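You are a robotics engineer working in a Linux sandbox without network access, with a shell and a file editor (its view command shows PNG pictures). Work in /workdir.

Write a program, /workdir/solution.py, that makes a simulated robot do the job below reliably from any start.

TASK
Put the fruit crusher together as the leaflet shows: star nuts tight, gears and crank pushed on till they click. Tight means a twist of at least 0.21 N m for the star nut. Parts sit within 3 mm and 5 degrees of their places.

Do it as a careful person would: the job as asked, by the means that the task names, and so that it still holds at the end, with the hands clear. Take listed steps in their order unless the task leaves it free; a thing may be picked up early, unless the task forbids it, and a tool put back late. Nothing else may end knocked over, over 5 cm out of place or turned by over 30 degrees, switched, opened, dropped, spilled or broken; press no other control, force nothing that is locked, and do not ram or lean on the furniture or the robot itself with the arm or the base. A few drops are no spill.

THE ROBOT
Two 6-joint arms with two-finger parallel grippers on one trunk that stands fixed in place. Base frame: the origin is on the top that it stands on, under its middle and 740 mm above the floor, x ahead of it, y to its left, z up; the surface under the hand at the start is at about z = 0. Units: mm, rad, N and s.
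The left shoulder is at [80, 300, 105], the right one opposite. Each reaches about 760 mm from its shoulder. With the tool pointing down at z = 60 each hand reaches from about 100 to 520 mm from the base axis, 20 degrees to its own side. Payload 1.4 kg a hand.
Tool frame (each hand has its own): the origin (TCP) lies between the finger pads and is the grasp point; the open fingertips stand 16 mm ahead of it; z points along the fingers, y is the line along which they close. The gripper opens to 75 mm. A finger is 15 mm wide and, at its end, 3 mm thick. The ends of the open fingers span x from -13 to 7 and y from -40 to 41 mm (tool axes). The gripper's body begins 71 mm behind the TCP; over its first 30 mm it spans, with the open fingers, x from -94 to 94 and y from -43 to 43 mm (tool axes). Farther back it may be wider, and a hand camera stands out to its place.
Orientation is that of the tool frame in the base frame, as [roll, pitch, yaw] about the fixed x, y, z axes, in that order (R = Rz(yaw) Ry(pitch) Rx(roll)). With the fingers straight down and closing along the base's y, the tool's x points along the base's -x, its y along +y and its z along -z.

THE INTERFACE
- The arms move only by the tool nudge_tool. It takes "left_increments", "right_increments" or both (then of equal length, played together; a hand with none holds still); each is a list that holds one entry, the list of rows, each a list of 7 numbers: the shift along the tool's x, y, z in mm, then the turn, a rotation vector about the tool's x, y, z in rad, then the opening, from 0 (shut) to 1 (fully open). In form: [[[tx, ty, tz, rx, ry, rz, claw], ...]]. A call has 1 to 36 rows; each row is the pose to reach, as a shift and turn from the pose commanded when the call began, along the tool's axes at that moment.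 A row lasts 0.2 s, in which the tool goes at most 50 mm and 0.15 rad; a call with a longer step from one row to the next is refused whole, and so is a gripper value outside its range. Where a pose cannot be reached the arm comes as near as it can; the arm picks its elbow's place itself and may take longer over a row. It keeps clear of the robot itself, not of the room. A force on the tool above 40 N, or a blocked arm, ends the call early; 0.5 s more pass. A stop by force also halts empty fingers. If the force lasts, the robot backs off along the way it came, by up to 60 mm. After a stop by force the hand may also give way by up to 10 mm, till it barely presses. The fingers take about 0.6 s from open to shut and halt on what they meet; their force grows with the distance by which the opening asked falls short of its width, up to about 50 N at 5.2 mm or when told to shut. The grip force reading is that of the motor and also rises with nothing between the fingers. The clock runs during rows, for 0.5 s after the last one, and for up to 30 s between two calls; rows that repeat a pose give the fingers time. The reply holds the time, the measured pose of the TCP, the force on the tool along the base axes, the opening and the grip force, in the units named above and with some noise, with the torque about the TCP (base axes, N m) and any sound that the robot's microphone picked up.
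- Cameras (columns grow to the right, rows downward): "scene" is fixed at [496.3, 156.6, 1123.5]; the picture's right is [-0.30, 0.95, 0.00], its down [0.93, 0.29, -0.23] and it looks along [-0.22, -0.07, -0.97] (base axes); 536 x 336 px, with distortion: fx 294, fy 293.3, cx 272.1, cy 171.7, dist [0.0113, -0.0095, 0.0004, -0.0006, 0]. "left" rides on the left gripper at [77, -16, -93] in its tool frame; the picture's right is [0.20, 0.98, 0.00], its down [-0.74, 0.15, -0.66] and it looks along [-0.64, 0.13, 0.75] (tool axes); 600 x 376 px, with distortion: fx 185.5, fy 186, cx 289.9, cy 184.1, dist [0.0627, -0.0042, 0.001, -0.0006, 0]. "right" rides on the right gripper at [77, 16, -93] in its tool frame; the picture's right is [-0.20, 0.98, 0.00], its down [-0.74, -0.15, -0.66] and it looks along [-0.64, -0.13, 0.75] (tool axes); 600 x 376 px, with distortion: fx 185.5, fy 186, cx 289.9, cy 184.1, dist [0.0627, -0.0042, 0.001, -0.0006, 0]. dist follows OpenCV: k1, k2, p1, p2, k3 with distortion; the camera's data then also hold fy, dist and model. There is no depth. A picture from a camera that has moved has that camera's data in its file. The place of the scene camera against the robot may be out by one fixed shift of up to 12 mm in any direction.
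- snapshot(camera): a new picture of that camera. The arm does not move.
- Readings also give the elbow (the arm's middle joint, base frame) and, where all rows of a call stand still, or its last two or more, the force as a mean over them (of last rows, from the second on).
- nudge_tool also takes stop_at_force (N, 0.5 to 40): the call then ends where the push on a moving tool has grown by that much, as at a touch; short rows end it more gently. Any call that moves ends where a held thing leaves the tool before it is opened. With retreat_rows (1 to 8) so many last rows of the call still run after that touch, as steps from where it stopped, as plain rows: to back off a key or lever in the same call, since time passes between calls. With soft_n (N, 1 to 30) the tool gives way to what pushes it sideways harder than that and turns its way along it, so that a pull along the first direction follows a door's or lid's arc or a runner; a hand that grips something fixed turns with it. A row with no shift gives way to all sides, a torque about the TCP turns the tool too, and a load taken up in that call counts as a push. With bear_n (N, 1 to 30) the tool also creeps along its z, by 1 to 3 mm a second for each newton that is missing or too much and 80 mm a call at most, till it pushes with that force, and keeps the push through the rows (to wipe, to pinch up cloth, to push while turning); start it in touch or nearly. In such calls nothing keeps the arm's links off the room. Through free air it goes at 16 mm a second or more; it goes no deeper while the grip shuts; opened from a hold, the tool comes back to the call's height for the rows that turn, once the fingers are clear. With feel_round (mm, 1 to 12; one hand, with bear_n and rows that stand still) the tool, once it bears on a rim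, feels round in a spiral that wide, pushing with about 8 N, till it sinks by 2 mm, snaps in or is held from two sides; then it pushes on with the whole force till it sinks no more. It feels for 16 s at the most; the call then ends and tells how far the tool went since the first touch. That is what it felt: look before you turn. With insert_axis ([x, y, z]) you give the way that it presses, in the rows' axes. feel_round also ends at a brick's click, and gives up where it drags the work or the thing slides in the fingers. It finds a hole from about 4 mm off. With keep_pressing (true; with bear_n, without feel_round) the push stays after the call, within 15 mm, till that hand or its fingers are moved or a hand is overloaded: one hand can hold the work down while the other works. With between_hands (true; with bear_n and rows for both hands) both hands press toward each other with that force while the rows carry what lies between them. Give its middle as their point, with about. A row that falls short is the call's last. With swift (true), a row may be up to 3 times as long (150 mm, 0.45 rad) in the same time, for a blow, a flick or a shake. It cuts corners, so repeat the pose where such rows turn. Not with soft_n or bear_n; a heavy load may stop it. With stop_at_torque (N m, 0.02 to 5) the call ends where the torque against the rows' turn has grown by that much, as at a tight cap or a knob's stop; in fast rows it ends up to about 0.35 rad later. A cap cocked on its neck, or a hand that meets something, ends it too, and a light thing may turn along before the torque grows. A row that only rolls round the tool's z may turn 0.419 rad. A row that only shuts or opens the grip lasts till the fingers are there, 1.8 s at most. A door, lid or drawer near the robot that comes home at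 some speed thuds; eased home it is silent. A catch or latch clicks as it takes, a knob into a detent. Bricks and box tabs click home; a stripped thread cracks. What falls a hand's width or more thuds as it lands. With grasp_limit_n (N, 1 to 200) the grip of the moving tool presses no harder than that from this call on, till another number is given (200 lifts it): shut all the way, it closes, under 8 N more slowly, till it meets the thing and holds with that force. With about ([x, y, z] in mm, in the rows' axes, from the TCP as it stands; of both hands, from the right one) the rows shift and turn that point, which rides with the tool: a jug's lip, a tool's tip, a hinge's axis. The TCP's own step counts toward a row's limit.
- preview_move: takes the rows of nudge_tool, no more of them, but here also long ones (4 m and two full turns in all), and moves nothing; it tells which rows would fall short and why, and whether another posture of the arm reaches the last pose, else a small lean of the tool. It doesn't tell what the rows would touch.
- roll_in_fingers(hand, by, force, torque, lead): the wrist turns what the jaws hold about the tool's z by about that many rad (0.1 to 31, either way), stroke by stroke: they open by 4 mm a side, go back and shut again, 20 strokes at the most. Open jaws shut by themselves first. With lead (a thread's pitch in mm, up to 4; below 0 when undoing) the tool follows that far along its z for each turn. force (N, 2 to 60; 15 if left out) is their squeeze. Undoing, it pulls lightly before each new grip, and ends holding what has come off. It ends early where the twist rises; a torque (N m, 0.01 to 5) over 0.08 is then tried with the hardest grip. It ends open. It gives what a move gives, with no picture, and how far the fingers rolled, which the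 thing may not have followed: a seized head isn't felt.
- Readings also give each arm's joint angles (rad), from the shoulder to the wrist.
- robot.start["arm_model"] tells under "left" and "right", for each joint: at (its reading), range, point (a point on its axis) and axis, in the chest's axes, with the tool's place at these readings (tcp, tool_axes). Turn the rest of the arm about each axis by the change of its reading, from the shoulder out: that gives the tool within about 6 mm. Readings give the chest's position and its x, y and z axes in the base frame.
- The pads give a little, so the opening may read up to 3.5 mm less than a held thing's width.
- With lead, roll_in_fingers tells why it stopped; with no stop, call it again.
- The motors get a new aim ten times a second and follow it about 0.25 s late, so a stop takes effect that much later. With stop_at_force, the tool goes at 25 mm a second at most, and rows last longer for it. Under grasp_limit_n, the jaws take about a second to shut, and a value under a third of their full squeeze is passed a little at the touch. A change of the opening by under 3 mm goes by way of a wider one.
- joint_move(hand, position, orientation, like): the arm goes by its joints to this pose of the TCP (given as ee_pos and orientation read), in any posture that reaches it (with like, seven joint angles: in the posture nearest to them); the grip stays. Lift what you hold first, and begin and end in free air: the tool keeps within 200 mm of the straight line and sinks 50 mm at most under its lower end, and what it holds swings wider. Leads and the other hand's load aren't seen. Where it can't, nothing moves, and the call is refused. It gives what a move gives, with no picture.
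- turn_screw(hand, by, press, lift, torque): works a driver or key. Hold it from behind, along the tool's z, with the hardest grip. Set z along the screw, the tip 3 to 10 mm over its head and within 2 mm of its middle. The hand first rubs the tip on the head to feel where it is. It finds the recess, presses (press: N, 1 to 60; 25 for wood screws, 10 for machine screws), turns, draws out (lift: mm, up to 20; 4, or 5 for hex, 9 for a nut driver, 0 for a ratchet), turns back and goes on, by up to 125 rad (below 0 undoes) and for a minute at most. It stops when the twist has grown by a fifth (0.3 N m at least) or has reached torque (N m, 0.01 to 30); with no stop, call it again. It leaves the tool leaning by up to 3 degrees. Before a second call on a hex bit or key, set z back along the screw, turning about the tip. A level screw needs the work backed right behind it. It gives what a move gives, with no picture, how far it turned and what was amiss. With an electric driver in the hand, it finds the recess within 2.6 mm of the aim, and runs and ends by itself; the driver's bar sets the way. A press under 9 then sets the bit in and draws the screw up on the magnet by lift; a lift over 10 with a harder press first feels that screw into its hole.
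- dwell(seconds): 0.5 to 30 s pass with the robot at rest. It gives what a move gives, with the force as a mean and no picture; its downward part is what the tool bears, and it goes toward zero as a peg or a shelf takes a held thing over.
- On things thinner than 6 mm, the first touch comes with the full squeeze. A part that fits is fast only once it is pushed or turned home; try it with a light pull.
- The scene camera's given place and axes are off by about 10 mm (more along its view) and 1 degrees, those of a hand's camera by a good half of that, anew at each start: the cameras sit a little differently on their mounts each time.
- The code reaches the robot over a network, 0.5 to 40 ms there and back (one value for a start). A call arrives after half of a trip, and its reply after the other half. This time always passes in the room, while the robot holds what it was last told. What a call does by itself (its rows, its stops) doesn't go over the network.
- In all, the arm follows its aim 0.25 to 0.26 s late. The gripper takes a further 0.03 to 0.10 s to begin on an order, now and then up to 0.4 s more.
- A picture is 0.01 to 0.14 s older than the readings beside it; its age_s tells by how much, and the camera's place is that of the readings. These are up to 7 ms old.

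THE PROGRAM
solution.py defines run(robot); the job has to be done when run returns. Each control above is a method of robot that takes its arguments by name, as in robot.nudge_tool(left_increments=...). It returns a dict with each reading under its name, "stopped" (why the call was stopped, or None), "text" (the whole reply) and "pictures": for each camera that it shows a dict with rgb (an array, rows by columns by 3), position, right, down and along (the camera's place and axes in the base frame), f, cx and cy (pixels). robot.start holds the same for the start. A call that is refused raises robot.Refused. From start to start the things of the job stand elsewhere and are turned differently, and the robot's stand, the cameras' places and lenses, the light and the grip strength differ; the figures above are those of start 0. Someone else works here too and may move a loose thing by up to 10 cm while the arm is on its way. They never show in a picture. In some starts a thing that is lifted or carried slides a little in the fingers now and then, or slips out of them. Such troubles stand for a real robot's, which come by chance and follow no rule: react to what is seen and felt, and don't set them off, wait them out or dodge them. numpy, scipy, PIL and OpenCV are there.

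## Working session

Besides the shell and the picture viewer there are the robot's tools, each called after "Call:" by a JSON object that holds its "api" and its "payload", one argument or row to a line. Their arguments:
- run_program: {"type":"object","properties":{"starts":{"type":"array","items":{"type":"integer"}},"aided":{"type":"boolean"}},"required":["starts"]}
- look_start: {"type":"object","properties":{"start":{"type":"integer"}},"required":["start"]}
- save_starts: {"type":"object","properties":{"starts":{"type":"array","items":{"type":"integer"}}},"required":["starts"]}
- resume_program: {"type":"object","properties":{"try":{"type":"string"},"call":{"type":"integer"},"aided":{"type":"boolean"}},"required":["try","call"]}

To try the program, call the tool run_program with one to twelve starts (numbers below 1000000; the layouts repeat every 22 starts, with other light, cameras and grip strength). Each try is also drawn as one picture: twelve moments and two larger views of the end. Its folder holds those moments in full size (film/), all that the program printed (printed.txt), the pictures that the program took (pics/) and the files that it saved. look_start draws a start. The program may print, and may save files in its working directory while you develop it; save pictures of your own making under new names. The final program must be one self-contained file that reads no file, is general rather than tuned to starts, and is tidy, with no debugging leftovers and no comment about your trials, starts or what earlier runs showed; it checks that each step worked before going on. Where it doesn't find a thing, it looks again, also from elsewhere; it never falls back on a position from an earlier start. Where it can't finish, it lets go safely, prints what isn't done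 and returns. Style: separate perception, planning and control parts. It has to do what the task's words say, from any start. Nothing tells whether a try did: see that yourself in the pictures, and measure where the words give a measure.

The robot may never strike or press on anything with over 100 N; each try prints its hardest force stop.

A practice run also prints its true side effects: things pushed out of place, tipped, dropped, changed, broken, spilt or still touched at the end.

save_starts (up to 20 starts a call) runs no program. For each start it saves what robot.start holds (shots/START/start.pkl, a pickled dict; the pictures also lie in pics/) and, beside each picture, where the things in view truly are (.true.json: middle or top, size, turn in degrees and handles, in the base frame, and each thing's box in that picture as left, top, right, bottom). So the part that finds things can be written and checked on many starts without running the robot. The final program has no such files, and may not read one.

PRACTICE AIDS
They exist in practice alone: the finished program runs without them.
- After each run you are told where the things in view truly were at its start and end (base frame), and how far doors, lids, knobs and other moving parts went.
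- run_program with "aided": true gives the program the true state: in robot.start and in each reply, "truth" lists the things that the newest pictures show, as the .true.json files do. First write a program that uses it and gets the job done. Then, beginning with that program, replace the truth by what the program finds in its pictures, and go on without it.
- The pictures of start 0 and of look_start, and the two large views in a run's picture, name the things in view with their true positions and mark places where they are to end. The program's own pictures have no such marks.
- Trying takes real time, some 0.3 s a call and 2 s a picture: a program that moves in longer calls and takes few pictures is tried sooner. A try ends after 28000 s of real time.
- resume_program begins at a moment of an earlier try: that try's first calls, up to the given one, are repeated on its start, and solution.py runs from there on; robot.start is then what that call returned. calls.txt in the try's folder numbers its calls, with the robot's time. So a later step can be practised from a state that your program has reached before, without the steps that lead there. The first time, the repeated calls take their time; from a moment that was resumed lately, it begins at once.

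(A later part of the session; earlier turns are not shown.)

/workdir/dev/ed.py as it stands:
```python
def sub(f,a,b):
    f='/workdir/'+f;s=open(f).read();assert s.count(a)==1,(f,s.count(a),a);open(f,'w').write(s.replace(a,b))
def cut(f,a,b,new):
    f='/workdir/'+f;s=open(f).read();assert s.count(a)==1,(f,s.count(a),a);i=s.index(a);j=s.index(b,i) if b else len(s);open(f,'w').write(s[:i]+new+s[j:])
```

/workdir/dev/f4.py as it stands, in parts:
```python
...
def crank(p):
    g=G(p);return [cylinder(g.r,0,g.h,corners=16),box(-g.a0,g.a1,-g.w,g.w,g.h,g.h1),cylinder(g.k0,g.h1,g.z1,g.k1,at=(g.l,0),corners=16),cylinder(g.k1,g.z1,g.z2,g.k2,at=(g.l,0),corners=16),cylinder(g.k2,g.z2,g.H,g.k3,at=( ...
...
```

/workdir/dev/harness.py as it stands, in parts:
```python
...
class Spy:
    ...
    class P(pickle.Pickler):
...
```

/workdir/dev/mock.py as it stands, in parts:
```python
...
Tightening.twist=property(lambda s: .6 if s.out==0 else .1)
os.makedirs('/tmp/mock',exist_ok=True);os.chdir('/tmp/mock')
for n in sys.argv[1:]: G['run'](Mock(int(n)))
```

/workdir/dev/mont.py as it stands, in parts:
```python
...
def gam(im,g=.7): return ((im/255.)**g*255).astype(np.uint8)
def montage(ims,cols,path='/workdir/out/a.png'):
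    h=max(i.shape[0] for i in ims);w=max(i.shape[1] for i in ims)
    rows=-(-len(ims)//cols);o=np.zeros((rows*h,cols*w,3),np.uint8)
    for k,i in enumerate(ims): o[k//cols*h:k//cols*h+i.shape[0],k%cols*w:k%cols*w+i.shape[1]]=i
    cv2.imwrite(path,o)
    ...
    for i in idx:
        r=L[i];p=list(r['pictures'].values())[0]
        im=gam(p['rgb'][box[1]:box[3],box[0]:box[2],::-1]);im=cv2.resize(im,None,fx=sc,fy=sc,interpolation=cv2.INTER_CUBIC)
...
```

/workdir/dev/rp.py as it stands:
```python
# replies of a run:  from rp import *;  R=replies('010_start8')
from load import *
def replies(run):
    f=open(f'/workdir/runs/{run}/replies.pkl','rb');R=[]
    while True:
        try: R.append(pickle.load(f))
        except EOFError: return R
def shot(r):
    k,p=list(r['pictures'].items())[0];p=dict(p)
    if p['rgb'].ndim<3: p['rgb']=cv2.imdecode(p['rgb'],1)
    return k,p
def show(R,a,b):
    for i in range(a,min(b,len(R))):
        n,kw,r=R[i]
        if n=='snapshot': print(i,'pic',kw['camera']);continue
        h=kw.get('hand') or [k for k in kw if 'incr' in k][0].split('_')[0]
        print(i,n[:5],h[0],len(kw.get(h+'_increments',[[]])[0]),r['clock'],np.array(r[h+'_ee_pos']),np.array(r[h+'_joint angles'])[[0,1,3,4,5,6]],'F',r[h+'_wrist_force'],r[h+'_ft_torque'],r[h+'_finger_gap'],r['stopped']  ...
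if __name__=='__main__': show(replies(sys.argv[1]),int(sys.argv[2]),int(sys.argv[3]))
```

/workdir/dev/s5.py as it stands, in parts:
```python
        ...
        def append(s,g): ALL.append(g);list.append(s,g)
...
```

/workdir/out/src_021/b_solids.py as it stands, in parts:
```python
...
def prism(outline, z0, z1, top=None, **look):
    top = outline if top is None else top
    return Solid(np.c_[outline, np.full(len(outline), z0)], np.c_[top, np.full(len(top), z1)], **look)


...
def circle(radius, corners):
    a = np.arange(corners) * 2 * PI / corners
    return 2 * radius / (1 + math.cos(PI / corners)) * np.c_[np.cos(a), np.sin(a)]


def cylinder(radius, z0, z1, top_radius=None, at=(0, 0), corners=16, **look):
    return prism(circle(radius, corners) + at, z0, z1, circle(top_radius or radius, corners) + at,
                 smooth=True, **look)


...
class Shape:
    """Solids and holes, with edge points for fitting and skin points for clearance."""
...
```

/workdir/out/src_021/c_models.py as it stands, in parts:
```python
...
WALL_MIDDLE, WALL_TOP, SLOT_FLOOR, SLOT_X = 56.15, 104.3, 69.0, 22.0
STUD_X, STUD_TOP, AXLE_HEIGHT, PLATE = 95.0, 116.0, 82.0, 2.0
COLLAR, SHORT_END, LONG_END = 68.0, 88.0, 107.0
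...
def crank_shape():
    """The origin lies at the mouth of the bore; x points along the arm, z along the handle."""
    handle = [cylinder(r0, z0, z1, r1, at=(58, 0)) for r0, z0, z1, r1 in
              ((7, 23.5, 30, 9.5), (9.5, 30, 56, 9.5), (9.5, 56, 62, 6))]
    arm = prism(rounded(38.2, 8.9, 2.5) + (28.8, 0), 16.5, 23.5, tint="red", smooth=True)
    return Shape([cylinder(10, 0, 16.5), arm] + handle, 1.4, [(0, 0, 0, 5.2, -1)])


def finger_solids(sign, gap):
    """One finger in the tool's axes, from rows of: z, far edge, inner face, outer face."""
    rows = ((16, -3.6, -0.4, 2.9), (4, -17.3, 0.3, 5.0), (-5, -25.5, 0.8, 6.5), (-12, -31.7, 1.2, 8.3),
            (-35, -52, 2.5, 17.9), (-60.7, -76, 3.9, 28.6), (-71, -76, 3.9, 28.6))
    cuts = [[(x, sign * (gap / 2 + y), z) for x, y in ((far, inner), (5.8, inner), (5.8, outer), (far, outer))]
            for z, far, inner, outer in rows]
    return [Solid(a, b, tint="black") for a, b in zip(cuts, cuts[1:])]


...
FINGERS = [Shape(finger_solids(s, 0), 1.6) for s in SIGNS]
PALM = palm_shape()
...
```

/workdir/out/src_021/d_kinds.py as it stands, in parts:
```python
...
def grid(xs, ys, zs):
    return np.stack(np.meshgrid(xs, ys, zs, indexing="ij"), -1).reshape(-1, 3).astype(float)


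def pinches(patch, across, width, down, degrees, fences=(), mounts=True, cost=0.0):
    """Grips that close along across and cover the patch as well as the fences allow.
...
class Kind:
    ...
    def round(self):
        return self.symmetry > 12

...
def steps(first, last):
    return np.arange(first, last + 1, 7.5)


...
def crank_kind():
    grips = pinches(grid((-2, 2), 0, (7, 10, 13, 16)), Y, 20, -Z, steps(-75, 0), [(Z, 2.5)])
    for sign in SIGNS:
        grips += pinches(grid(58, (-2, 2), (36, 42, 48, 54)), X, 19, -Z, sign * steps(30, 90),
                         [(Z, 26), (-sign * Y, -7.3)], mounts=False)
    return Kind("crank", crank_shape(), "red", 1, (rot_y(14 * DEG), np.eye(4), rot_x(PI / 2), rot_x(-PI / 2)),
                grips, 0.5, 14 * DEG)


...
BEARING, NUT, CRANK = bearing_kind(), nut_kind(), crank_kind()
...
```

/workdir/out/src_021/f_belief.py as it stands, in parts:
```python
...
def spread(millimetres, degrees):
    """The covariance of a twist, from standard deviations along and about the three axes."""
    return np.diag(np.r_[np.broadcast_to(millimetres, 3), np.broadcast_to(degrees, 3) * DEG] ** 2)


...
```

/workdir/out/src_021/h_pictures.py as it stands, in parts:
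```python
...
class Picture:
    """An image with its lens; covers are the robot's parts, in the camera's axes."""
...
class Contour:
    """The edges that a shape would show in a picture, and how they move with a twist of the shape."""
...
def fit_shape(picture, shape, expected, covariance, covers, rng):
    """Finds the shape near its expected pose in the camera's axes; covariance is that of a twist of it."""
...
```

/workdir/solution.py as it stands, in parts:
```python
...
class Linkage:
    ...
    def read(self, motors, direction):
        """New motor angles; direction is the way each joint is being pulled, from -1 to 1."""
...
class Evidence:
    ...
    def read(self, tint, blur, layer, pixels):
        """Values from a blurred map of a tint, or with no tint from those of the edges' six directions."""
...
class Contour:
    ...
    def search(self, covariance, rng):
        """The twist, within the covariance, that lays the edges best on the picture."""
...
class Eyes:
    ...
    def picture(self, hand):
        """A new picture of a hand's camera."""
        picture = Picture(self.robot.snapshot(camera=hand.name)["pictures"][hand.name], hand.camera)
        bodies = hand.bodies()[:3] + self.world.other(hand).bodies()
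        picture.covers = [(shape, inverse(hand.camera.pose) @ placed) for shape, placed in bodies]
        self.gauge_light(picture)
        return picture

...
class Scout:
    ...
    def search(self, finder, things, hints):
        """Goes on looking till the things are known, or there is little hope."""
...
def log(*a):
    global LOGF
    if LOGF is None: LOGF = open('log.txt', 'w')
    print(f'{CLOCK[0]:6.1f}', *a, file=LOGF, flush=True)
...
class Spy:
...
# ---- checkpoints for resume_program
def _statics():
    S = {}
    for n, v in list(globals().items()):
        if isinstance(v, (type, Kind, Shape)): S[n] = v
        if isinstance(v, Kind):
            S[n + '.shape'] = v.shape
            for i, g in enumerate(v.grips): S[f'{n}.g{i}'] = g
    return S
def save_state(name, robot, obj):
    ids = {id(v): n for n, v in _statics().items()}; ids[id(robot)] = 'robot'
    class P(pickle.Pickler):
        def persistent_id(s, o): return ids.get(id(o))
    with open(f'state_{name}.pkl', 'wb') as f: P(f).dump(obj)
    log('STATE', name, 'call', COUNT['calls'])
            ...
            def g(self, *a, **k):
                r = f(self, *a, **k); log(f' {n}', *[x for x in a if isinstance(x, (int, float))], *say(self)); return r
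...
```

View /workdir/out/a.png

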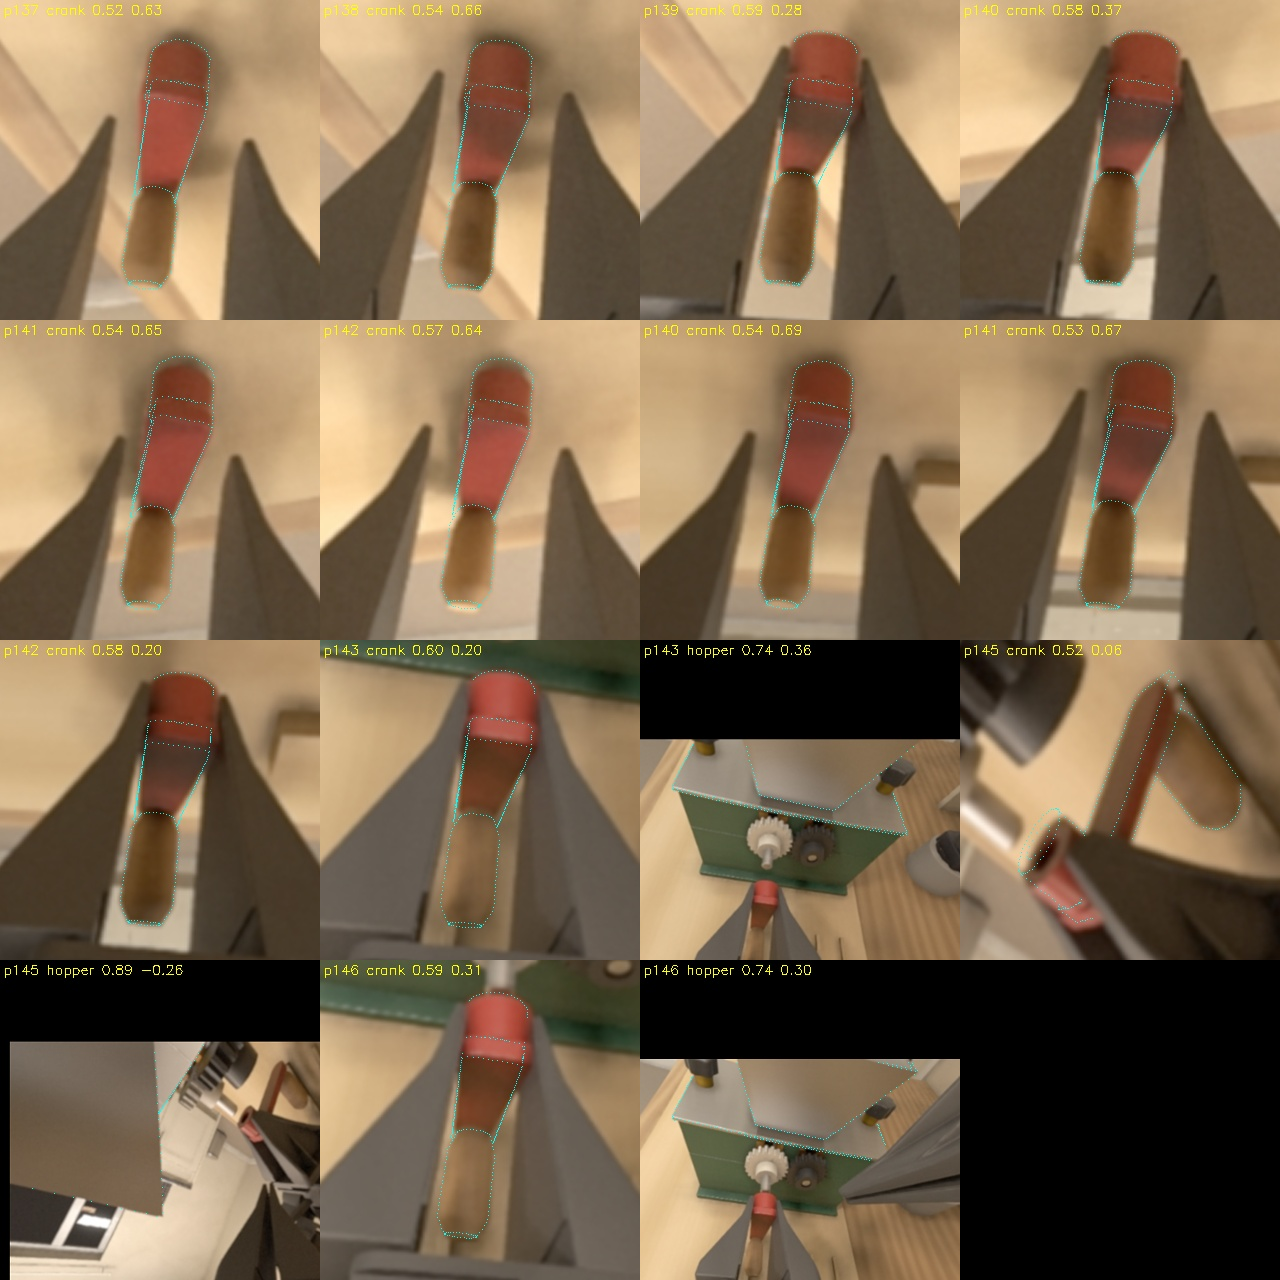

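```bash
cd /workdir/dev; cat load.py mont.py; sed -n 1,200p ../src/b_solids.py | grep -n "^def \|^class \|    def " ; cat > rr.py <<'E'
# replays a run with its own solution.py:  from rr import *; G=load(run); ...hooks...; replay(G,run,state)
import sys,pickle,os,cv2,numpy as np,re
def load(run):
    sys.modules['sol']=m=type(sys)('sol');G=m.__dict__;p=f'/workdir/runs/{run}/solution.py'
    exec(compile(open(p).read(),p,'exec'),G);G['overlay']=lambda *a:None;G['save_state']=lambda *a:None;return G
class End(BaseException): pass
class Tape:
    class Refused(Exception): pass
    def __init__(s,run):
        f=open(f'/workdir/runs/{run}/replies.pkl','rb');s.R=[];s.i=0;s.until=1e9;s.robot=s
        while True:
            try: s.R.append(pickle.load(f))
            except EOFError: break
        s.start=s.R[0][2];s.last=s.start
    def __getattr__(s,name):
        if name.startswith('__') or name=='sync': raise AttributeError
        def call(**kw):
            s.i+=1
            if s.i>=min(len(s.R),s.until) or s.R[s.i][0]!=name: print('tape ends',s.i,len(s.R),name);raise End
            r=dict(s.R[s.i][2])
            if 'pictures' in r: r['pictures']={k:dict(p,rgb=cv2.imdecode(p['rgb'],1)) for k,p in r['pictures'].items()}
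            else: s.last=r
            return r
        return call
def state(G,run,name,T):
    S=G['_statics']();S['robot']=T
    class U(pickle.Unpickler):
        def persistent_load(s,n): return S[n]
        def find_class(s,m,n): return G[n] if n in G and 'numpy' not in m and m not in('builtins','copyreg') else (eval(n,G) if '.' in n and n.split('.')[0] in G else super().find_class(m,n))
    T.i=int(re.search(rf'STATE {name} call (\d+)',open(f'/workdir/runs/{run}/log.txt').read())[1])
    return U(open(f'/workdir/runs/{run}/state_{name}.pkl','rb')).load()
def replay(G,run,name=None,until=1e9):
    T=Tape(run);T.until=until;os.makedirs('/tmp/mock',exist_ok=True);os.chdir('/tmp/mock');G['Job'].MOST_SETBACKS=4
    J=G['JOB'][0]=state(G,run,name,T) if name else G['Job'](T)
    try: J.run()
    except End: pass
    return J
E
cat > c1.py <<'E'
from rr import *
out=[]
for run,st in (('021_start4','11'),('021_start8','11'),('021_start1','11'),('020_start17',None),('020_start12',None),('020_start14',None),('020_start15',None)):
    G=load(run);n0=len(out)
    def keep(picture,shape,placed,covers): out.append((run,picture.image,picture.focal,picture.centre,picture.distortion,picture.board_colour,placed,[(i,p) for s,p in covers for i,f in enumerate(G['FINGERS']+[G['PALM']]) if s is f]))
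    if st: G['overlay']=lambda picture,shape,placed,covers,name,text: keep(picture,shape,placed,covers) if 'crank' in name else None
    else:
        old=G['Finder'].adopt
        def adopt(F,g):
            if g.kind.name=='crank':
                for p,s in g.sightings.items():
                    if s.score>.46 and s.length>120: keep(p,g.shape,s.placed,p.covers)
                raise End
            old(F,g)
        G['Finder'].adopt=adopt
    replay(G,run,st);print(run,len(out)-n0,flush=True)
pickle.dump(out,open('/tmp/crank.pkl','wb'))
E
export OMP_NUM_THREADS=1 OPENBLAS_NUM_THREADS=1; time python c1.py 2>&1 | tail -30
```

```text
import glob,sys,pickle,time,json,os
_src=''.join(open(f).read() for f in sorted(glob.glob('/workdir/src/[a-y]_*.py')))
open('/tmp/sol_all.py','w').write(_src)
exec(compile(_src,'/tmp/sol_all.py','exec'))
sys.path.insert(0,'/workdir/dev')
from mont import montage,gam
np.set_printoptions(precision=2,suppress=True,linewidth=200)
import pickle, cv2, numpy as np, sys
def gam(im,g=.7): return ((im/255.)**g*255).astype(np.uint8)
def montage(ims,cols,path='/workdir/out/a.png'):
    h=max(i.shape[0] for i in ims);w=max(i.shape[1] for i in ims)
    rows=-(-len(ims)//cols);o=np.zeros((rows*h,cols*w,3),np.uint8)
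    for k,i in enumerate(ims): o[k//cols*h:k//cols*h+i.shape[0],k%cols*w:k%cols*w+i.shape[1]]=i
    cv2.imwrite(path,o)
if __name__=='__main__':
    L=pickle.load(open(sys.argv[1],'rb'));idx=eval(sys.argv[2]);sc=float(sys.argv[3]);cols=int(sys.argv[4])
    box=eval(sys.argv[5]) if len(sys.argv)>5 else (0,0,600,376)
    ims=[]
    for i in idx:
        r=L[i];p=list(r['pictures'].values())[0]
        im=gam(p['rgb'][box[1]:box[3],box[0]:box[2],::-1]);im=cv2.resize(im,None,fx=sc,fy=sc,interpolation=cv2.INTER_CUBIC)
        cv2.putText(im,f"{i} {r.get('tag','')}",(5,im.shape[0]-8),0,.6,(0,255,255),1);ims.append(im)
    montage(ims,cols)
5:class Solid:
11:    def __init__(self, first, second, tint=None, smooth=False, crispness=1.0):
27:    def skin(self, spacing):
29:        def patch(p, q, r, s):
40:def prism(outline, z0, z1, top=None, **look):
45:def rectangle(x0, x1, y0, y1):
49:def rounded(half_x, half_y, radius):
55:def box(x0, x1, y0, y1, z0, z1, **look):
59:def circle(radius, corners):
64:def cylinder(radius, z0, z1, top_radius=None, at=(0, 0), corners=16, **look):
69:def walls(inner, outer, z0, z1, inner_top=None, outer_top=None, **look):
79:class Edges:
89:    def __getitem__(self, which):
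93:    def joined(parts):
97:    def of_solid(solid, spacing):
108:    def of_hole(x, y, z, radius, facing):
119:class Shape:
122:    def __init__(self, solids, spacing, holes=()):
131:    def _distances(self, points):
137:    def outside_by(self, points):
141:    def edges(self):
152:    def skin(self, spacing):
158:    def hides(self, eye, points, margin):
174:    def edges_seen_from(self, eye):
GAVE UP 12 crank
Not done: crank
021_start4 40
The fruit crusher is put together.
021_start8 10
the crank lies 9 mm and 2 degrees from where it did
The fruit crusher is put together.
021_start1 11
020_start17 5
020_start12 4
020_start14 3
020_start15 4
real	3m30.273s
user	3m24.745s
sys	0m1.867s
```

```bash
cd /workdir/dev; cat > c2.py <<'E'
from load import *
D=pickle.load(open('/tmp/crank.pkl','rb'));P=[]
for run,im,f,c,d,b,placed,cov in D:
    p=Picture.__new__(Picture);p.image,p.focal,p.centre,p.distortion,p.board_colour,p.size=im,f,c,d,b,np.array(im.shape[1::-1]);p.covers=[((FINGERS+[PALM])[i],q) for i,q in cov];P.append([run,p,placed])
def tile(p,shape,placed,text='',dots=True):
    c=Contour(p,shape,placed,p.covers,500);mid=(c.pixels.max(0)+c.pixels.min(0))/2;sc=160/(1.15*np.abs(c.pixels-mid).max());M=np.array([[sc,0,160-sc*mid[0]],[0,sc,160-sc*mid[1]]])
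    im=cv2.warpAffine(gam(p.image.clip(0,255))[:,:,::-1].copy(),M,(320,320),flags=cv2.INTER_CUBIC)
    for q in (c.pixels@M[:,:2].T+M[:,2])[::2 if dots else 10**6]: cv2.circle(im,(int(q[0]+.5),int(q[1]+.5)),0,(255,255,0),-1)
    cv2.putText(im,text,(3,14),0,.45,(0,255,255),1);return im
if __name__=='__main__': montage([tile(P[i][1],CRANK.shape,P[i][2],str(i),False) for i in (0,1,45,47,49,61,62,63,66,67,70,73)],4)
E
export OMP_NUM_THREADS=1 OPENBLAS_NUM_THREADS=1; python c2.py && echo ok
```

```text
ok
```

View /workdir/out/a.png

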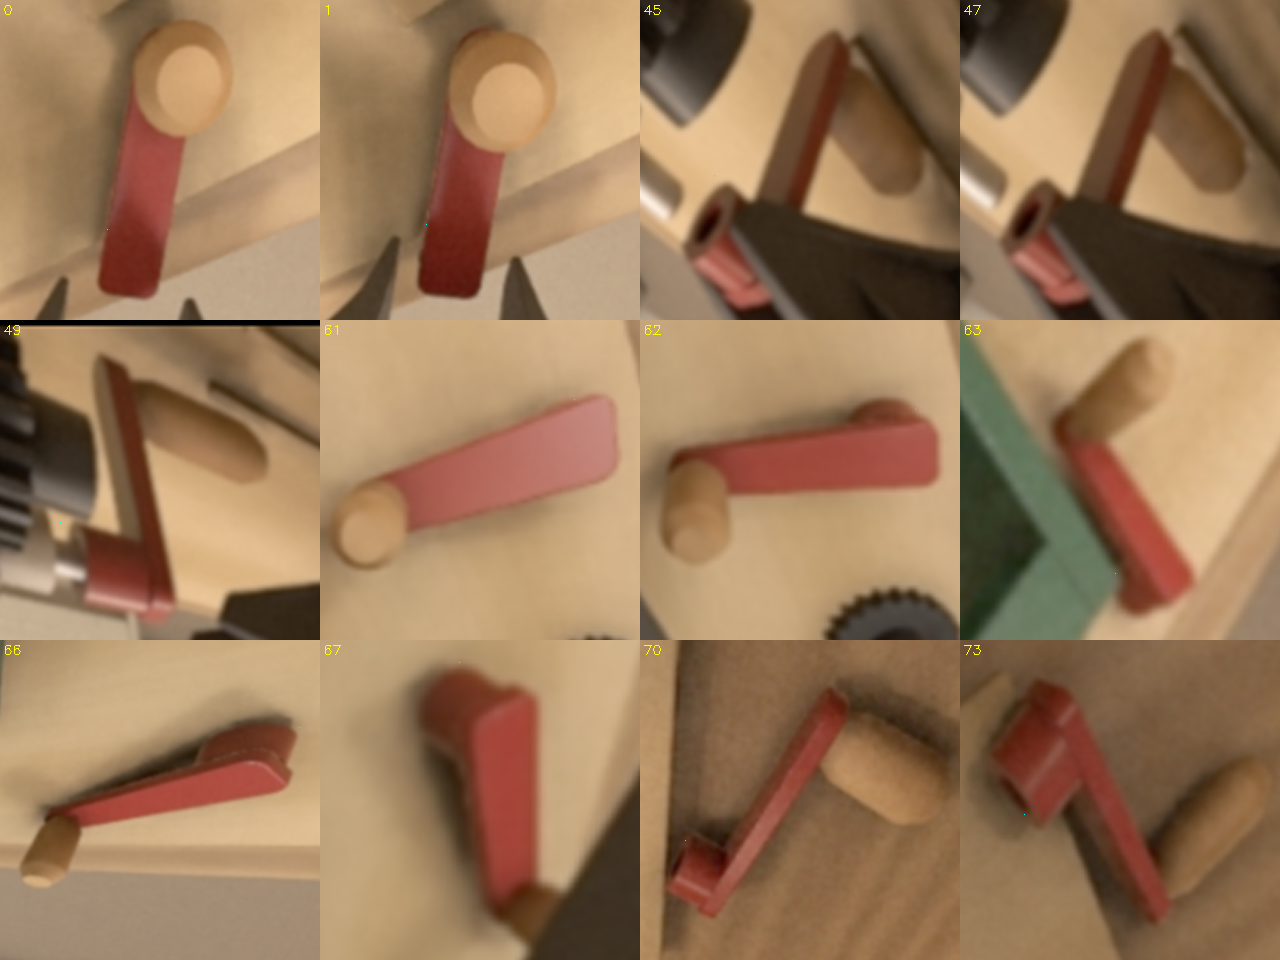

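```bash
cd /workdir/dev; sed -n 1,68p ../src/b_solids.py; cat > c3.py <<'E'
from c2 import *
def shape(p):
    g=type('G',(),p);half=[(-g.a,g.h1-g.c),(g.c-g.a,g.h1),(g.x2-2.5,g.h2),(g.x2,g.h2-2.5)]
    outline=half[::-1]+[(x,-y) for x,y in half]
    handle=[cylinder(r0,z0,z1,r1,at=(g.hx,0)) for r0,z0,z1,r1 in ((g.r0,g.z2,g.z3,g.r),(g.r,g.z3,g.z4,g.r),(g.r,g.z4,62,g.r1))]
    return Shape([cylinder(g.hub,0,g.z1),prism(outline,g.z1,g.z2,tint='red',smooth=True)]+handle,1.4,[(0,0,0,5.2,-1)])
par=dict(a=11,h1=11,c=2.5,x2=65,h2=6.5,hx=58,r=9,r0=6.5,r1=6,z1=16.5,z2=23.5,z3=30,z4=56,hub=10)
use=[P[i] for i in [0,1,2,4,5,7,9,20,40,42,43,45,47,49]+list(range(61,77))];rng=np.random.default_rng(0)
def score(S,keep=False,sd=.3):
    t=0
    for u in use:
        s=fit_shape(u[1],S,u[2],spread(sd,sd),u[1].covers,rng);t+=s.edges
        if keep: u[2]=s.placed
    return t/len(use)
print('old',score(CRANK.shape))
for step in (1,.7,.5,.3):
    for sd in (1,.5,.3): best=score(shape(par),True,sd)
    best=score(shape(par))
    for k in par:
        if k in('a',): continue
        for d in (step,-step):
            n=0
            while n<3:
                q={**par,k:par[k]+d};s=score(shape(q))
                if s<=best: break
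                par,best=q,s;n+=1
            if n: break
    print(round(best,3),{k:round(v,1) for k,v in par.items()},flush=True)
S=shape(par);score(S,True);montage([tile(P[i][1],S,P[i][2],str(i)) for i in (0,7,45,43,49,61,62,63,66,67,70,73)],4)
E
export OMP_NUM_THREADS=1 OPENBLAS_NUM_THREADS=1; time python c3.py
```

```text
# ======================================================================
# Shapes: every thing is a union of convex solids
# ======================================================================

class Solid:
    """The convex solid between two polygons with equally many corners.

    A smooth one shows no edges along its side; crispness weighs its edges in a fit.
    """

    def __init__(self, first, second, tint=None, smooth=False, crispness=1.0):
        a, b, n = np.array(first, float), np.array(second, float), len(first)
        self.first, self.second, self.tint, self.crispness = a, b, tint, crispness
        self.corners = np.vstack([a, b])
        a_next, b_next = np.roll(a, -1, 0), np.roll(b, -1, 0)
        normals = unit(np.vstack([np.cross(b_next - a, b - a_next),
                                  np.cross(a - a[0], a_next - a[0]).sum(0),
                                  np.cross(b - b[0], b_next - b[0]).sum(0)]))
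        middles = np.vstack([(a + a_next + b + b_next) / 4, a.mean(0), b.mean(0)])
        self.normals = normals * np.sign(((middles - self.corners.mean(0)) * normals).sum(1))[:, None]
        self.offsets = (self.normals * middles).sum(1)
        side = np.arange(n)
        self.starts, self.ends = np.vstack([a, b, a]), np.vstack([a_next, b_next, b])
        self.faces = np.vstack([np.c_[side, side * 0 + n], np.c_[side, side * 0 + n + 1], np.c_[side, side - 1] % n])
        self.sharp = np.r_[np.ones(2 * n, bool), np.full(n, not smooth)]

    def skin(self, spacing):
        """Points all over the surface, no farther apart than spacing."""
        def patch(p, q, r, s):
            u = np.linspace(0, 1, int(max(norm(q - p), norm(s - r)) / spacing) + 2)[:, None, None]
            v = np.linspace(0, 1, int(max(norm(r - p), norm(s - q)) / spacing) + 2)[:, None]
            return ((p + u * (q - p)) * (1 - v) + (r + u * (s - r)) * v).reshape(-1, 3)

        a, b = self.first, self.second
        sides = [patch(a[i - 1], a[i], b[i - 1], b[i]) for i in range(len(a))]
        caps = [patch(c[i], c[i + 1], c[-1 - i], c[-2 - i]) for c in (a, b) for i in range((len(a) - 1) // 2)]
        return np.vstack(sides + caps)


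def prism(outline, z0, z1, top=None, **look):
    top = outline if top is None else top
    return Solid(np.c_[outline, np.full(len(outline), z0)], np.c_[top, np.full(len(top), z1)], **look)


def rectangle(x0, x1, y0, y1):
    return np.array([[x0, y0], [x1, y0], [x1, y1], [x0, y1]], float)


def rounded(half_x, half_y, radius):
    return np.array([np.array([sx * (half_x - radius), sy * (half_y - radius)]) + radius * heading(a)[:2]
                     for k, (sx, sy) in enumerate(((1, 1), (-1, 1), (-1, -1), (1, -1)))
                     for a in (k + np.array([0, 0.5, 1])) * PI / 2])


def box(x0, x1, y0, y1, z0, z1, **look):
    return prism(rectangle(x0, x1, y0, y1), z0, z1, **look)


def circle(radius, corners):
    a = np.arange(corners) * 2 * PI / corners
    return 2 * radius / (1 + math.cos(PI / corners)) * np.c_[np.cos(a), np.sin(a)]


def cylinder(radius, z0, z1, top_radius=None, at=(0, 0), corners=16, **look):
    return prism(circle(radius, corners) + at, z0, z1, circle(top_radius or radius, corners) + at,
                 smooth=True, **look)


old 0.5793704136246266
0.661 {'a': 11, 'h1': 11, 'c': 4.5, 'x2': 65, 'h2': 6.5, 'hx': 58, 'r': 9, 'r0': 6.5, 'r1': 6, 'z1': 16.5, 'z2': 22.5, 'z3': 30, 'z4': 57, 'hub': 10}
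0.7 {'a': 11, 'h1': 11, 'c': 4.5, 'x2': 65.7, 'h2': 6.5, 'hx': 57.3, 'r': 9, 'r0': 6.5, 'r1': 6, 'z1': 15.8, 'z2': 21.8, 'z3': 30.7, 'z4': 57, 'hub': 10}
0.729 {'a': 11, 'h1': 11, 'c': 4.0, 'x2': 65.7, 'h2': 7.0, 'hx': 57.3, 'r': 9, 'r0': 6.5, 'r1': 6, 'z1': 15.8, 'z2': 21.8, 'z3': 30.7, 'z4': 57, 'hub': 10}
0.751 {'a': 11, 'h1': 10.7, 'c': 4.0, 'x2': 65.4, 'h2': 7.3, 'hx': 57.3, 'r': 9.3, 'r0': 6.2, 'r1': 6, 'z1': 15.8, 'z2': 21.8, 'z3': 30.7, 'z4': 56.4, 'hub': 10.3}
real	1m36.580s
user	1m31.713s
sys	0m1.544s
```

```bash
cd /workdir/dev; cat ed.py; cat > e1.py <<'E'
from ed import *
f='src/c_models.py'
cut(f,'    handle = [cylinder(r0','def finger_solids','''    handle = [cylinder(r0, z0, z1, r1, at=(57.6, 0)) for r0, z0, z1, r1 in
              ((6.3, 22, 30.5, 9.2), (9.2, 30.5, 56.5, 9.2), (9.2, 56.5, 62, 6))]
    side = np.array([(65.4, 4.7), (63, 7.2), (-7, 10.8), (-11, 6.8)])
    arm = prism(np.vstack([side, side[::-1] * (1, -1)]), 16, 22, tint="red", smooth=True)
    return Shape([cylinder(10.1, 0, 16), arm] + handle, 1.4, [(0, 0, 0, 5.2, -1)])


''')
sub(f,'116.0, 82.0, 2.0','116.0, 82.6, 2.0')
f='src/d_kinds.py'
sub(f,'pinches(grid((-2, 2), 0, (7, 10, 13, 16)), Y, 20, -Z, steps(-75, 0), [(Z, 2.5)])','pinches(grid((-5, 0, 2), 0, (11, 14, 17, 20)), Y, 21.6, -Z, steps(-75, 0), [(Z, 5.5)])')
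sub(f,'grid(58, (-2, 2), (36, 42, 48, 54)), X, 19,','grid(57.6, (-2, 2), (36, 42, 48, 54)), X, 18.4,')
E
python e1.py; cat p1.py worlds.py; cat s5.py par.sh
```

```text
def sub(f,a,b):
    f='/workdir/'+f;s=open(f).read();assert s.count(a)==1,(f,s.count(a),a);open(f,'w').write(s.replace(a,b))
def cut(f,a,b,new):
    f='/workdir/'+f;s=open(f).read();assert s.count(a)==1,(f,s.count(a),a);i=s.index(a);j=s.index(b,i) if b else len(s);open(f,'w').write(s[:i]+new+s[j:])
from worlds import *
import collections
for s in map(int,sys.argv[1:]):
    W,parts=world_of(truth_of(s));P=Planner(W);out=[]
    for seat in leaflet():
        c=[p for p in parts if p.kind is seat.kind]
        if c: part=c[0];parts.remove(part)
        else:
            part=W.add(seat.kind);part.put(None,W.frame.pose@seat.local,spread(1,1));continue
        t0=time.process_time();o=seat.name.split()[-1][:4]+':'
        for k in range(5):
            try: hop=P.next_hop(part,seat)
            except Setback as e: o+='FAIL';break
            ta,tb=hop.source@hop.grip.tool,hop.target@hop.grip.tool
            o+=f"{hop.hand.name[0]}{hop.cost:.1f}({angle_between(ta[:3,2],-Z)/DEG:.0f},{angle_between(tb[:3,2],-Z)/DEG:.0f})"
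            if hop.final: break
            rest=min(((angle_between(r[2,:3],(hop.target@S)[2,:3]),i,j) for i,r in enumerate(part.kind.rests) for j,S in enumerate(part.kind.symmetries)))
            T=hop.target@part.kind.symmetries[rest[2]];R=turn(turn_onto(T[:3,:3]@part.kind.rests[rest[1]][2,:3],Z))@pose(T[:3,:3])
            part.put(None,part.kind.standing(R,*apply(T,part.shape.middle)[:2],12),spread(1,1))
        part.put(None,W.frame.pose@seat.local,spread(1,1));out.append(o+f"[{time.process_time()-t0:.1f}]")
    print(s,' '.join(out),flush=True)
# worlds from truth files, for planner tests
from load import *
KN={'pulp dish':DISH,'bearing':BEARING,'long-shafted roller':WHITE_ROLLER,'short-shafted roller':BLACK_ROLLER,'hopper':HOPPER,'star nut':NUT,'white gear':WHITE_GEAR,'black gear':BLACK_GEAR,'crank':CRANK}
def pose_from_truth(t,rng=np.random.default_rng(0)):
    n=t['name'];k=KN[n];c=t['centre'];yaw=t['yaw']*DEG;tilt=t['tilt']
    R=rot_z(yaw)
    if 'roller' in n: R=R@rot_x(-PI/2)
    elif n in('pulp dish','hopper'): R=R@rot_z(-PI/2)
    elif n=='crank': R=R@(rot_y(14*DEG) if tilt<45 else rot_x(PI/2))
    elif n=='bearing' and tilt>45: R=R@(rot_y(PI/2) if t['foot_top_z'][1]-t['foot_top_z'][0]<21 else rot_x(PI/2))
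    elif n=='star nut': R=R@rot_x(tilt*DEG)
    elif 'gear' in n: R=rot_y(tilt*DEG*(1 if c[0]>330 else -1))@R
    return moved(R,np.array(c)-apply(R,k.shape.middle))
def world_of(truth,start=None):
    W=World();tr={t['name']:t for t in truth};Fy=tr['crusher frame']['centre'][1]
    W.board.put(None,shift(330,Fy+10,12),spread(1,.1));W.frame.put(None,shift(290,Fy,12),spread(1,.1));parts=[]
    for t in truth:
        if t['name'] in KN:
            p=W.add(KN[t['name']]);p.put(None,pose_from_truth(t),spread(1,1));parts.append(p)
    for h in W.hands: h.read(np.array([-.5,-.3,1.6,1.3,1.57,0]),np.zeros(6));h.foot.parent.local=shift(z=105)
    return W,parts
def truth_of(s): return json.load(open(f'/workdir/shots/{s}/pics/000_scene.true.json'))['things']
from al import *
verbose=len(sys.argv)>2
for n in sys.argv[1].split(','):
    J,F,truth=album(n if '_' in n else f'019_start{n}');ALL=[];AD=[]
    class L(list):
        def append(s,g): ALL.append(g);list.append(s,g)
    NP=[0];pu=F.pursue;F.pursue=lambda *a:(NP.append(1),pu(*a))
    F.challenged=[];F.guesses=L();ad=F.adopt;F.adopt=lambda g:(AD.append(g),ad(g));t0=time.time();F.study();got=[];relate(J,truth)
    print('== start',n,f'{time.time()-t0:.0f}s',len(NP),'pursuits',len(ALL),'guesses; least true support',min(g.support for g in AD).round(2))
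    for th in J.parts:
        if th.known:
            ok,v,t=verdict(th,truth);got+=[id(t)]*ok
            if not ok or norm(th.middle-t['mid'])>3.5 or verbose: print('  ok ' if ok else '  BAD',th.kind.name,th.middle.round(),v)
    for t in truth:
        if id(t) not in got:
            print('  MISSED',t['name'],t['centre'],t['tilt'])
            for g in sorted([g for g in ALL if norm(g.middle-t['mid'])<g.shape.radius+10],key=lambda g:-g.support)[:2]: print('     ',g.kind.name,f'{g.support:.2f}',g.is_seen_from_two_sides,verdict(g,truth)[1],say(g))
    for g in ALL:
        ok,v,t=verdict(g,truth)
        if verbose or not ok and g.support>.2 and (norm(g.middle-t['mid'])>t['kind'].shape.radius): print('   g',g.kind.name,g.middle.round(),f'{g.support:.2f}',v,say(g))
#!/bin/bash
# par.sh script args... : one process per argument, two at a time
export OMP_NUM_THREADS=1 OPENBLAS_NUM_THREADS=1
s=$1; shift; rm -f /tmp/par_*.txt
printf '%s\n' "$@" | xargs -P2 -I{} sh -c "timeout 280 python $s {} > /tmp/par_{}.txt 2>&1"
for a in "$@"; do cat /tmp/par_$a.txt; done
```

```bash
cd /workdir/dev; time ./par.sh p1.py 0 1 2 3 4 5 6 7 8 9 10 11 12 13 14 15 16 17 18 19 | sed 's/dish:[^ ]* //; s/roll:[^ ]*\] //g; s/hopp:[^ ]* //' ; cat al.py
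```

```text
0 bear:r6.0(30,30)[0.2] bear:FAIL[1.0] bear:r5.4(8,8)[0.1] bear:FAIL[1.2] nut:l4.8(36,38)[1.5] nut:l7.5(22,23)[2.0] gear:l7.9(11,52)[0.0] gear:l7.3(23,74)[0.1] cran:l6.1(9,68)[0.1]
1 bear:r5.3(15,15)[0.1] bear:r7.4(30,30)[0.4] bear:r5.0(8,8)[0.1] bear:l5.5(23,23)[0.2] nut:l4.8(38,38)[1.2] nut:l10.9(30,30)[6.8] gear:l8.1(8,68)[0.1] gear:l13.6(20,45)l8.7(23,68)[0.6] cran:l6.9(9,71)[0.1]
2 bear:FAIL[0.6] bear:r9.5(0,0)l5.5(38,38)[1.4] bear:r5.5(23,23)[0.1] bear:r9.7(0,0)l5.0(15,15)[2.9] nut:l3.4(23,23)[1.2] nut:l4.3(15,15)[1.1] gear:l7.2(30,60)[0.2] gear:l8.7(13,47)[0.1] cran:l9.8(14,14)l6.1(9,68)[0.7]
3 bear:r6.9(30,30)[0.2] bear:r5.7(38,38)[0.1] bear:FAIL[0.6] bear:l5.6(8,8)[0.2] nut:l3.4(15,15)[1.2] nut:l16.0(38,40)l9.1(47,45)l4.4(15,15)[9.4] gear:l6.5(23,68)[0.2] gear:l6.8(23,71)[0.1] cran:l11.4(24,54)[0.6]
4 bear:r5.4(15,15)[0.1] bear:r7.2(15,15)[0.3] bear:r5.0(8,8)[0.2] bear:r10.5(15,15)r5.0(8,8)[2.9] nut:l4.6(38,38)[1.7] nut:l10.9(30,30)[6.9] gear:l9.7(21,52)[0.1] gear:l8.7(23,68)[0.2] cran:l10.6(7,7)l6.9(9,71)[0.7]
5 bear:r9.9(23,23)[2.4] bear:r5.4(23,23)[0.3] bear:r5.1(15,15)[0.1] bear:r5.1(15,15)[0.3] nut:l4.1(8,8)[1.4] nut:l7.4(23,23)[1.2] gear:l8.1(18,47)[0.0] gear:l7.7(12,69)[0.1] cran:l9.5(14,14)l6.0(9,68)[0.9]
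6 bear:r10.3(38,38)l5.5(23,23)[2.2] bear:l9.8(8,8)l4.9(8,8)[2.3] bear:FAIL[0.5] bear:r5.5(23,23)[0.2] nut:l3.4(23,23)[1.2] nut:FAIL[0.5] gear:l6.5(23,68)[0.0] cran:l6.1(9,68)[0.1]
7 bear:r5.8(23,23)[0.1] bear:r5.4(23,23)[0.3] bear:r9.6(23,23)r5.0(15,15)[2.7] bear:l5.5(23,23)[0.1] nut:l3.8(8,8)[1.6] nut:l7.3(23,23)[1.4] gear:l8.6(23,68)[0.4] gear:l8.5(38,58)[0.2] cran:l6.2(9,68)[0.1]
8 bear:r7.0(23,23)[0.1] bear:l14.6(8,8)l5.1(8,8)[2.2] bear:r5.7(15,15)[0.2] bear:r5.1(15,15)[0.2] nut:l3.8(8,8)[1.6] nut:l7.4(23,23)[1.4] gear:l6.4(23,68)[0.0] gear:l7.3(23,74)[0.1] cran:l6.0(9,68)[0.1]
9 bear:r7.6(30,30)[0.2] bear:l5.0(8,8)[0.2] bear:FAIL[0.7] bear:r5.2(15,15)[0.3] nut:l3.3(15,15)[0.9] nut:l4.3(15,15)[1.1] gear:l7.0(23,71)[0.1] gear:l7.7(13,61)[0.1] cran:l11.7(33,33)l5.8(9,68)[0.7]
10 bear:r5.4(15,15)[0.1] bear:r9.5(0,0)r5.2(15,15)[3.5] bear:r5.1(8,8)[0.2] bear:r5.9(38,38)[0.2] nut:l4.7(38,38)[1.4] nut:l11.1(29,30)[3.0] gear:l9.7(19,52)[0.1] gear:l8.9(23,68)[0.3] cran:l7.9(16,60)[0.1]
11 bear:r10.6(0,0)l6.8(30,30)[1.3] bear:FAIL[0.4] bear:r5.5(23,23)[0.4] bear:r5.5(23,23)[0.3] nut:l4.1(30,30)[1.7] nut:l4.3(15,15)[1.3] gear:l8.1(14,47)[0.1] gear:l7.1(23,68)[0.2] cran:l9.6(7,7)l6.1(9,68)[0.6]
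12 bear:r5.9(23,23)[0.2] bear:r9.6(15,15)r5.4(23,23)[2.6] bear:r5.0(15,15)[0.1] bear:l10.8(8,8)l5.4(23,23)[3.2] nut:l3.7(8,8)[1.6] nut:l7.5(23,23)[1.9] gear:l6.5(23,68)[0.1] gear:l7.3(23,74)[0.1] cran:l6.0(9,68)[0.1]
13 bear:r11.8(8,10)l5.1(7,8)[3.6] bear:l5.6(38,38)[0.1] bear:r5.5(23,23)[0.2] bear:l13.0(30,30)l5.2(15,15)[2.1] nut:l3.8(15,15)[1.7] nut:l4.4(15,15)[1.2] gear:l6.9(23,68)[0.1] gear:l7.0(23,68)[0.1] cran:l6.1(9,68)[0.1]
14 bear:r10.9(23,23)l6.0(30,30)[1.0] bear:l6.2(8,8)[0.2] bear:r13.8(30,46)r5.4(23,23)[1.2] bear:r6.9(15,15)[0.1] nut:l3.4(23,23)[1.0] nut:l4.3(15,15)[1.1] gear:l6.5(23,68)[0.0] gear:l7.0(23,68)[0.2] cran:l11.0(30,54)l6.0(9,68)[0.7]
15 bear:r10.9(8,8)l5.1(15,15)[2.6] bear:r5.4(23,23)[0.3] bear:r5.4(15,15)[0.1] bear:l10.9(8,8)l5.4(23,23)[2.6] nut:l3.7(8,8)[1.5] nut:l7.4(23,23)[1.5] gear:l6.5(23,68)[0.0] gear:l7.3(23,74)[0.1] cran:l11.8(30,54)l6.1(9,68)[0.8]
16 bear:r5.4(15,15)[0.1] bear:r8.7(8,8)[0.4] bear:FAIL[0.5] bear:r5.0(8,8)[0.2] nut:l4.6(38,38)[1.5] nut:l10.8(30,30)[6.6] gear:l8.1(30,64)[0.1] gear:l10.5(35,52)[0.3] cran:l6.9(9,71)[0.1]
17 bear:r5.9(23,23)[0.3] bear:l5.3(15,15)[0.5] bear:r5.1(15,15)[0.1] bear:r12.0(38,52)r5.0(15,15)[1.1] nut:l3.7(8,8)[1.5] gear:l7.5(19,52)[0.1] gear:l7.9(30,69)[0.6] cran:l9.6(7,7)l6.1(9,68)[0.8]
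18 bear:r9.8(15,15)l5.4(23,23)[1.3] bear:l5.6(38,38)[0.0] bear:r5.5(23,23)[0.3] bear:r5.5(23,23)[0.4] nut:FAIL[0.4] nut:l15.9(38,40)l9.1(47,45)l4.4(15,15)[10.1] gear:l7.7(38,52)[0.7] gear:l7.4(15,76)[0.4] cran:l6.3(9,68)[0.1]
19 bear:r7.1(23,23)[0.4] bear:r5.5(38,38)[0.1] bear:r5.0(15,15)[0.2] bear:FAIL[0.5] nut:l3.8(8,8)[1.7] nut:l7.3(23,23)[1.4] gear:l6.4(23,68)[0.0] gear:l7.3(23,74)[0.1] cran:l9.2(9,68)[0.6]
# loads a sweep:  J,F,truth = album('019_start3')
from rp import *
exec(open('/workdir/dev/harness.py').read())
class Rb:
    robot=None
def album(run):
    R=replies(run);shots=[r[2] for r in R[1:] if r[0]=='snapshot'];rb=Rb();rb.start=R[0][2]
    J,F=load_state(f'/workdir/runs/{run}/state_a.pkl',rb);truth=[]
    for p in F.album: p.image=Picture(shot(shots[p.number-1])[1],None).image
    for T in [p.truth for p in F.album[::-1]]+[rb.start['truth']]:
        for t in T:
            if t['name'] in KN and not any(u['name']==t['name'] and (t['name'] not in('bearing','star nut') or np.allclose(u['centre'],t['centre'],atol=5)) for u in truth): truth.append(t)
    relate(J,truth)
    return J,F,truth
def relate(J,truth):
    rb=J.robot
    Fc=[t['centre'] for t in rb.start['truth'] if t['name']=='crusher frame'][0];fr=J.world.frame.pose
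    if fr[0,0]<0: fr=fr@rot_z(PI)
    M=fr@inverse(shift(Fc[0],Fc[1],12))
    for t in truth: t['pose']=M@pose_from_truth(t);t['mid']=apply(M,t['centre']);t['kind']=KN[t['name']]
def verdict(g,truth):
    t=min(truth,key=lambda t:norm(t['mid']-g.middle)+30*(t['kind'] is not g.kind));d=g.middle-t['mid']
    if t['kind'] is not g.kind or norm(d)>9: return False,f"FALSE near {t['name']} {norm(d):.0f}",t
    a=g.kind.angle_between(g.pose,t['pose'])/DEG;flat=t['tilt']<3 or g.kind is CRANK and t['tilt']<20 or g.kind.round
    da=a if flat else abs(math.acos(np.clip(g.pose[2,2],-1,1))/DEG-t['tilt'])
    return (da<20 or g.kind is NUT and t['tilt']<3 and g.pose[2,2]>.97),f"d {d.round(1)} a {da:.0f} tilt {t['tilt']:.0f}",t
def say(g): return ' '.join(f"{p.number}:{s.edges*100:.0f}/{s.tint*100:.0f}"+(f"s{s.share*10:.0f}" if s.share<.9 else '') for p,s in g.sightings.items())
real	2m12.385s
user	4m6.220s
sys	0m2.393s
```

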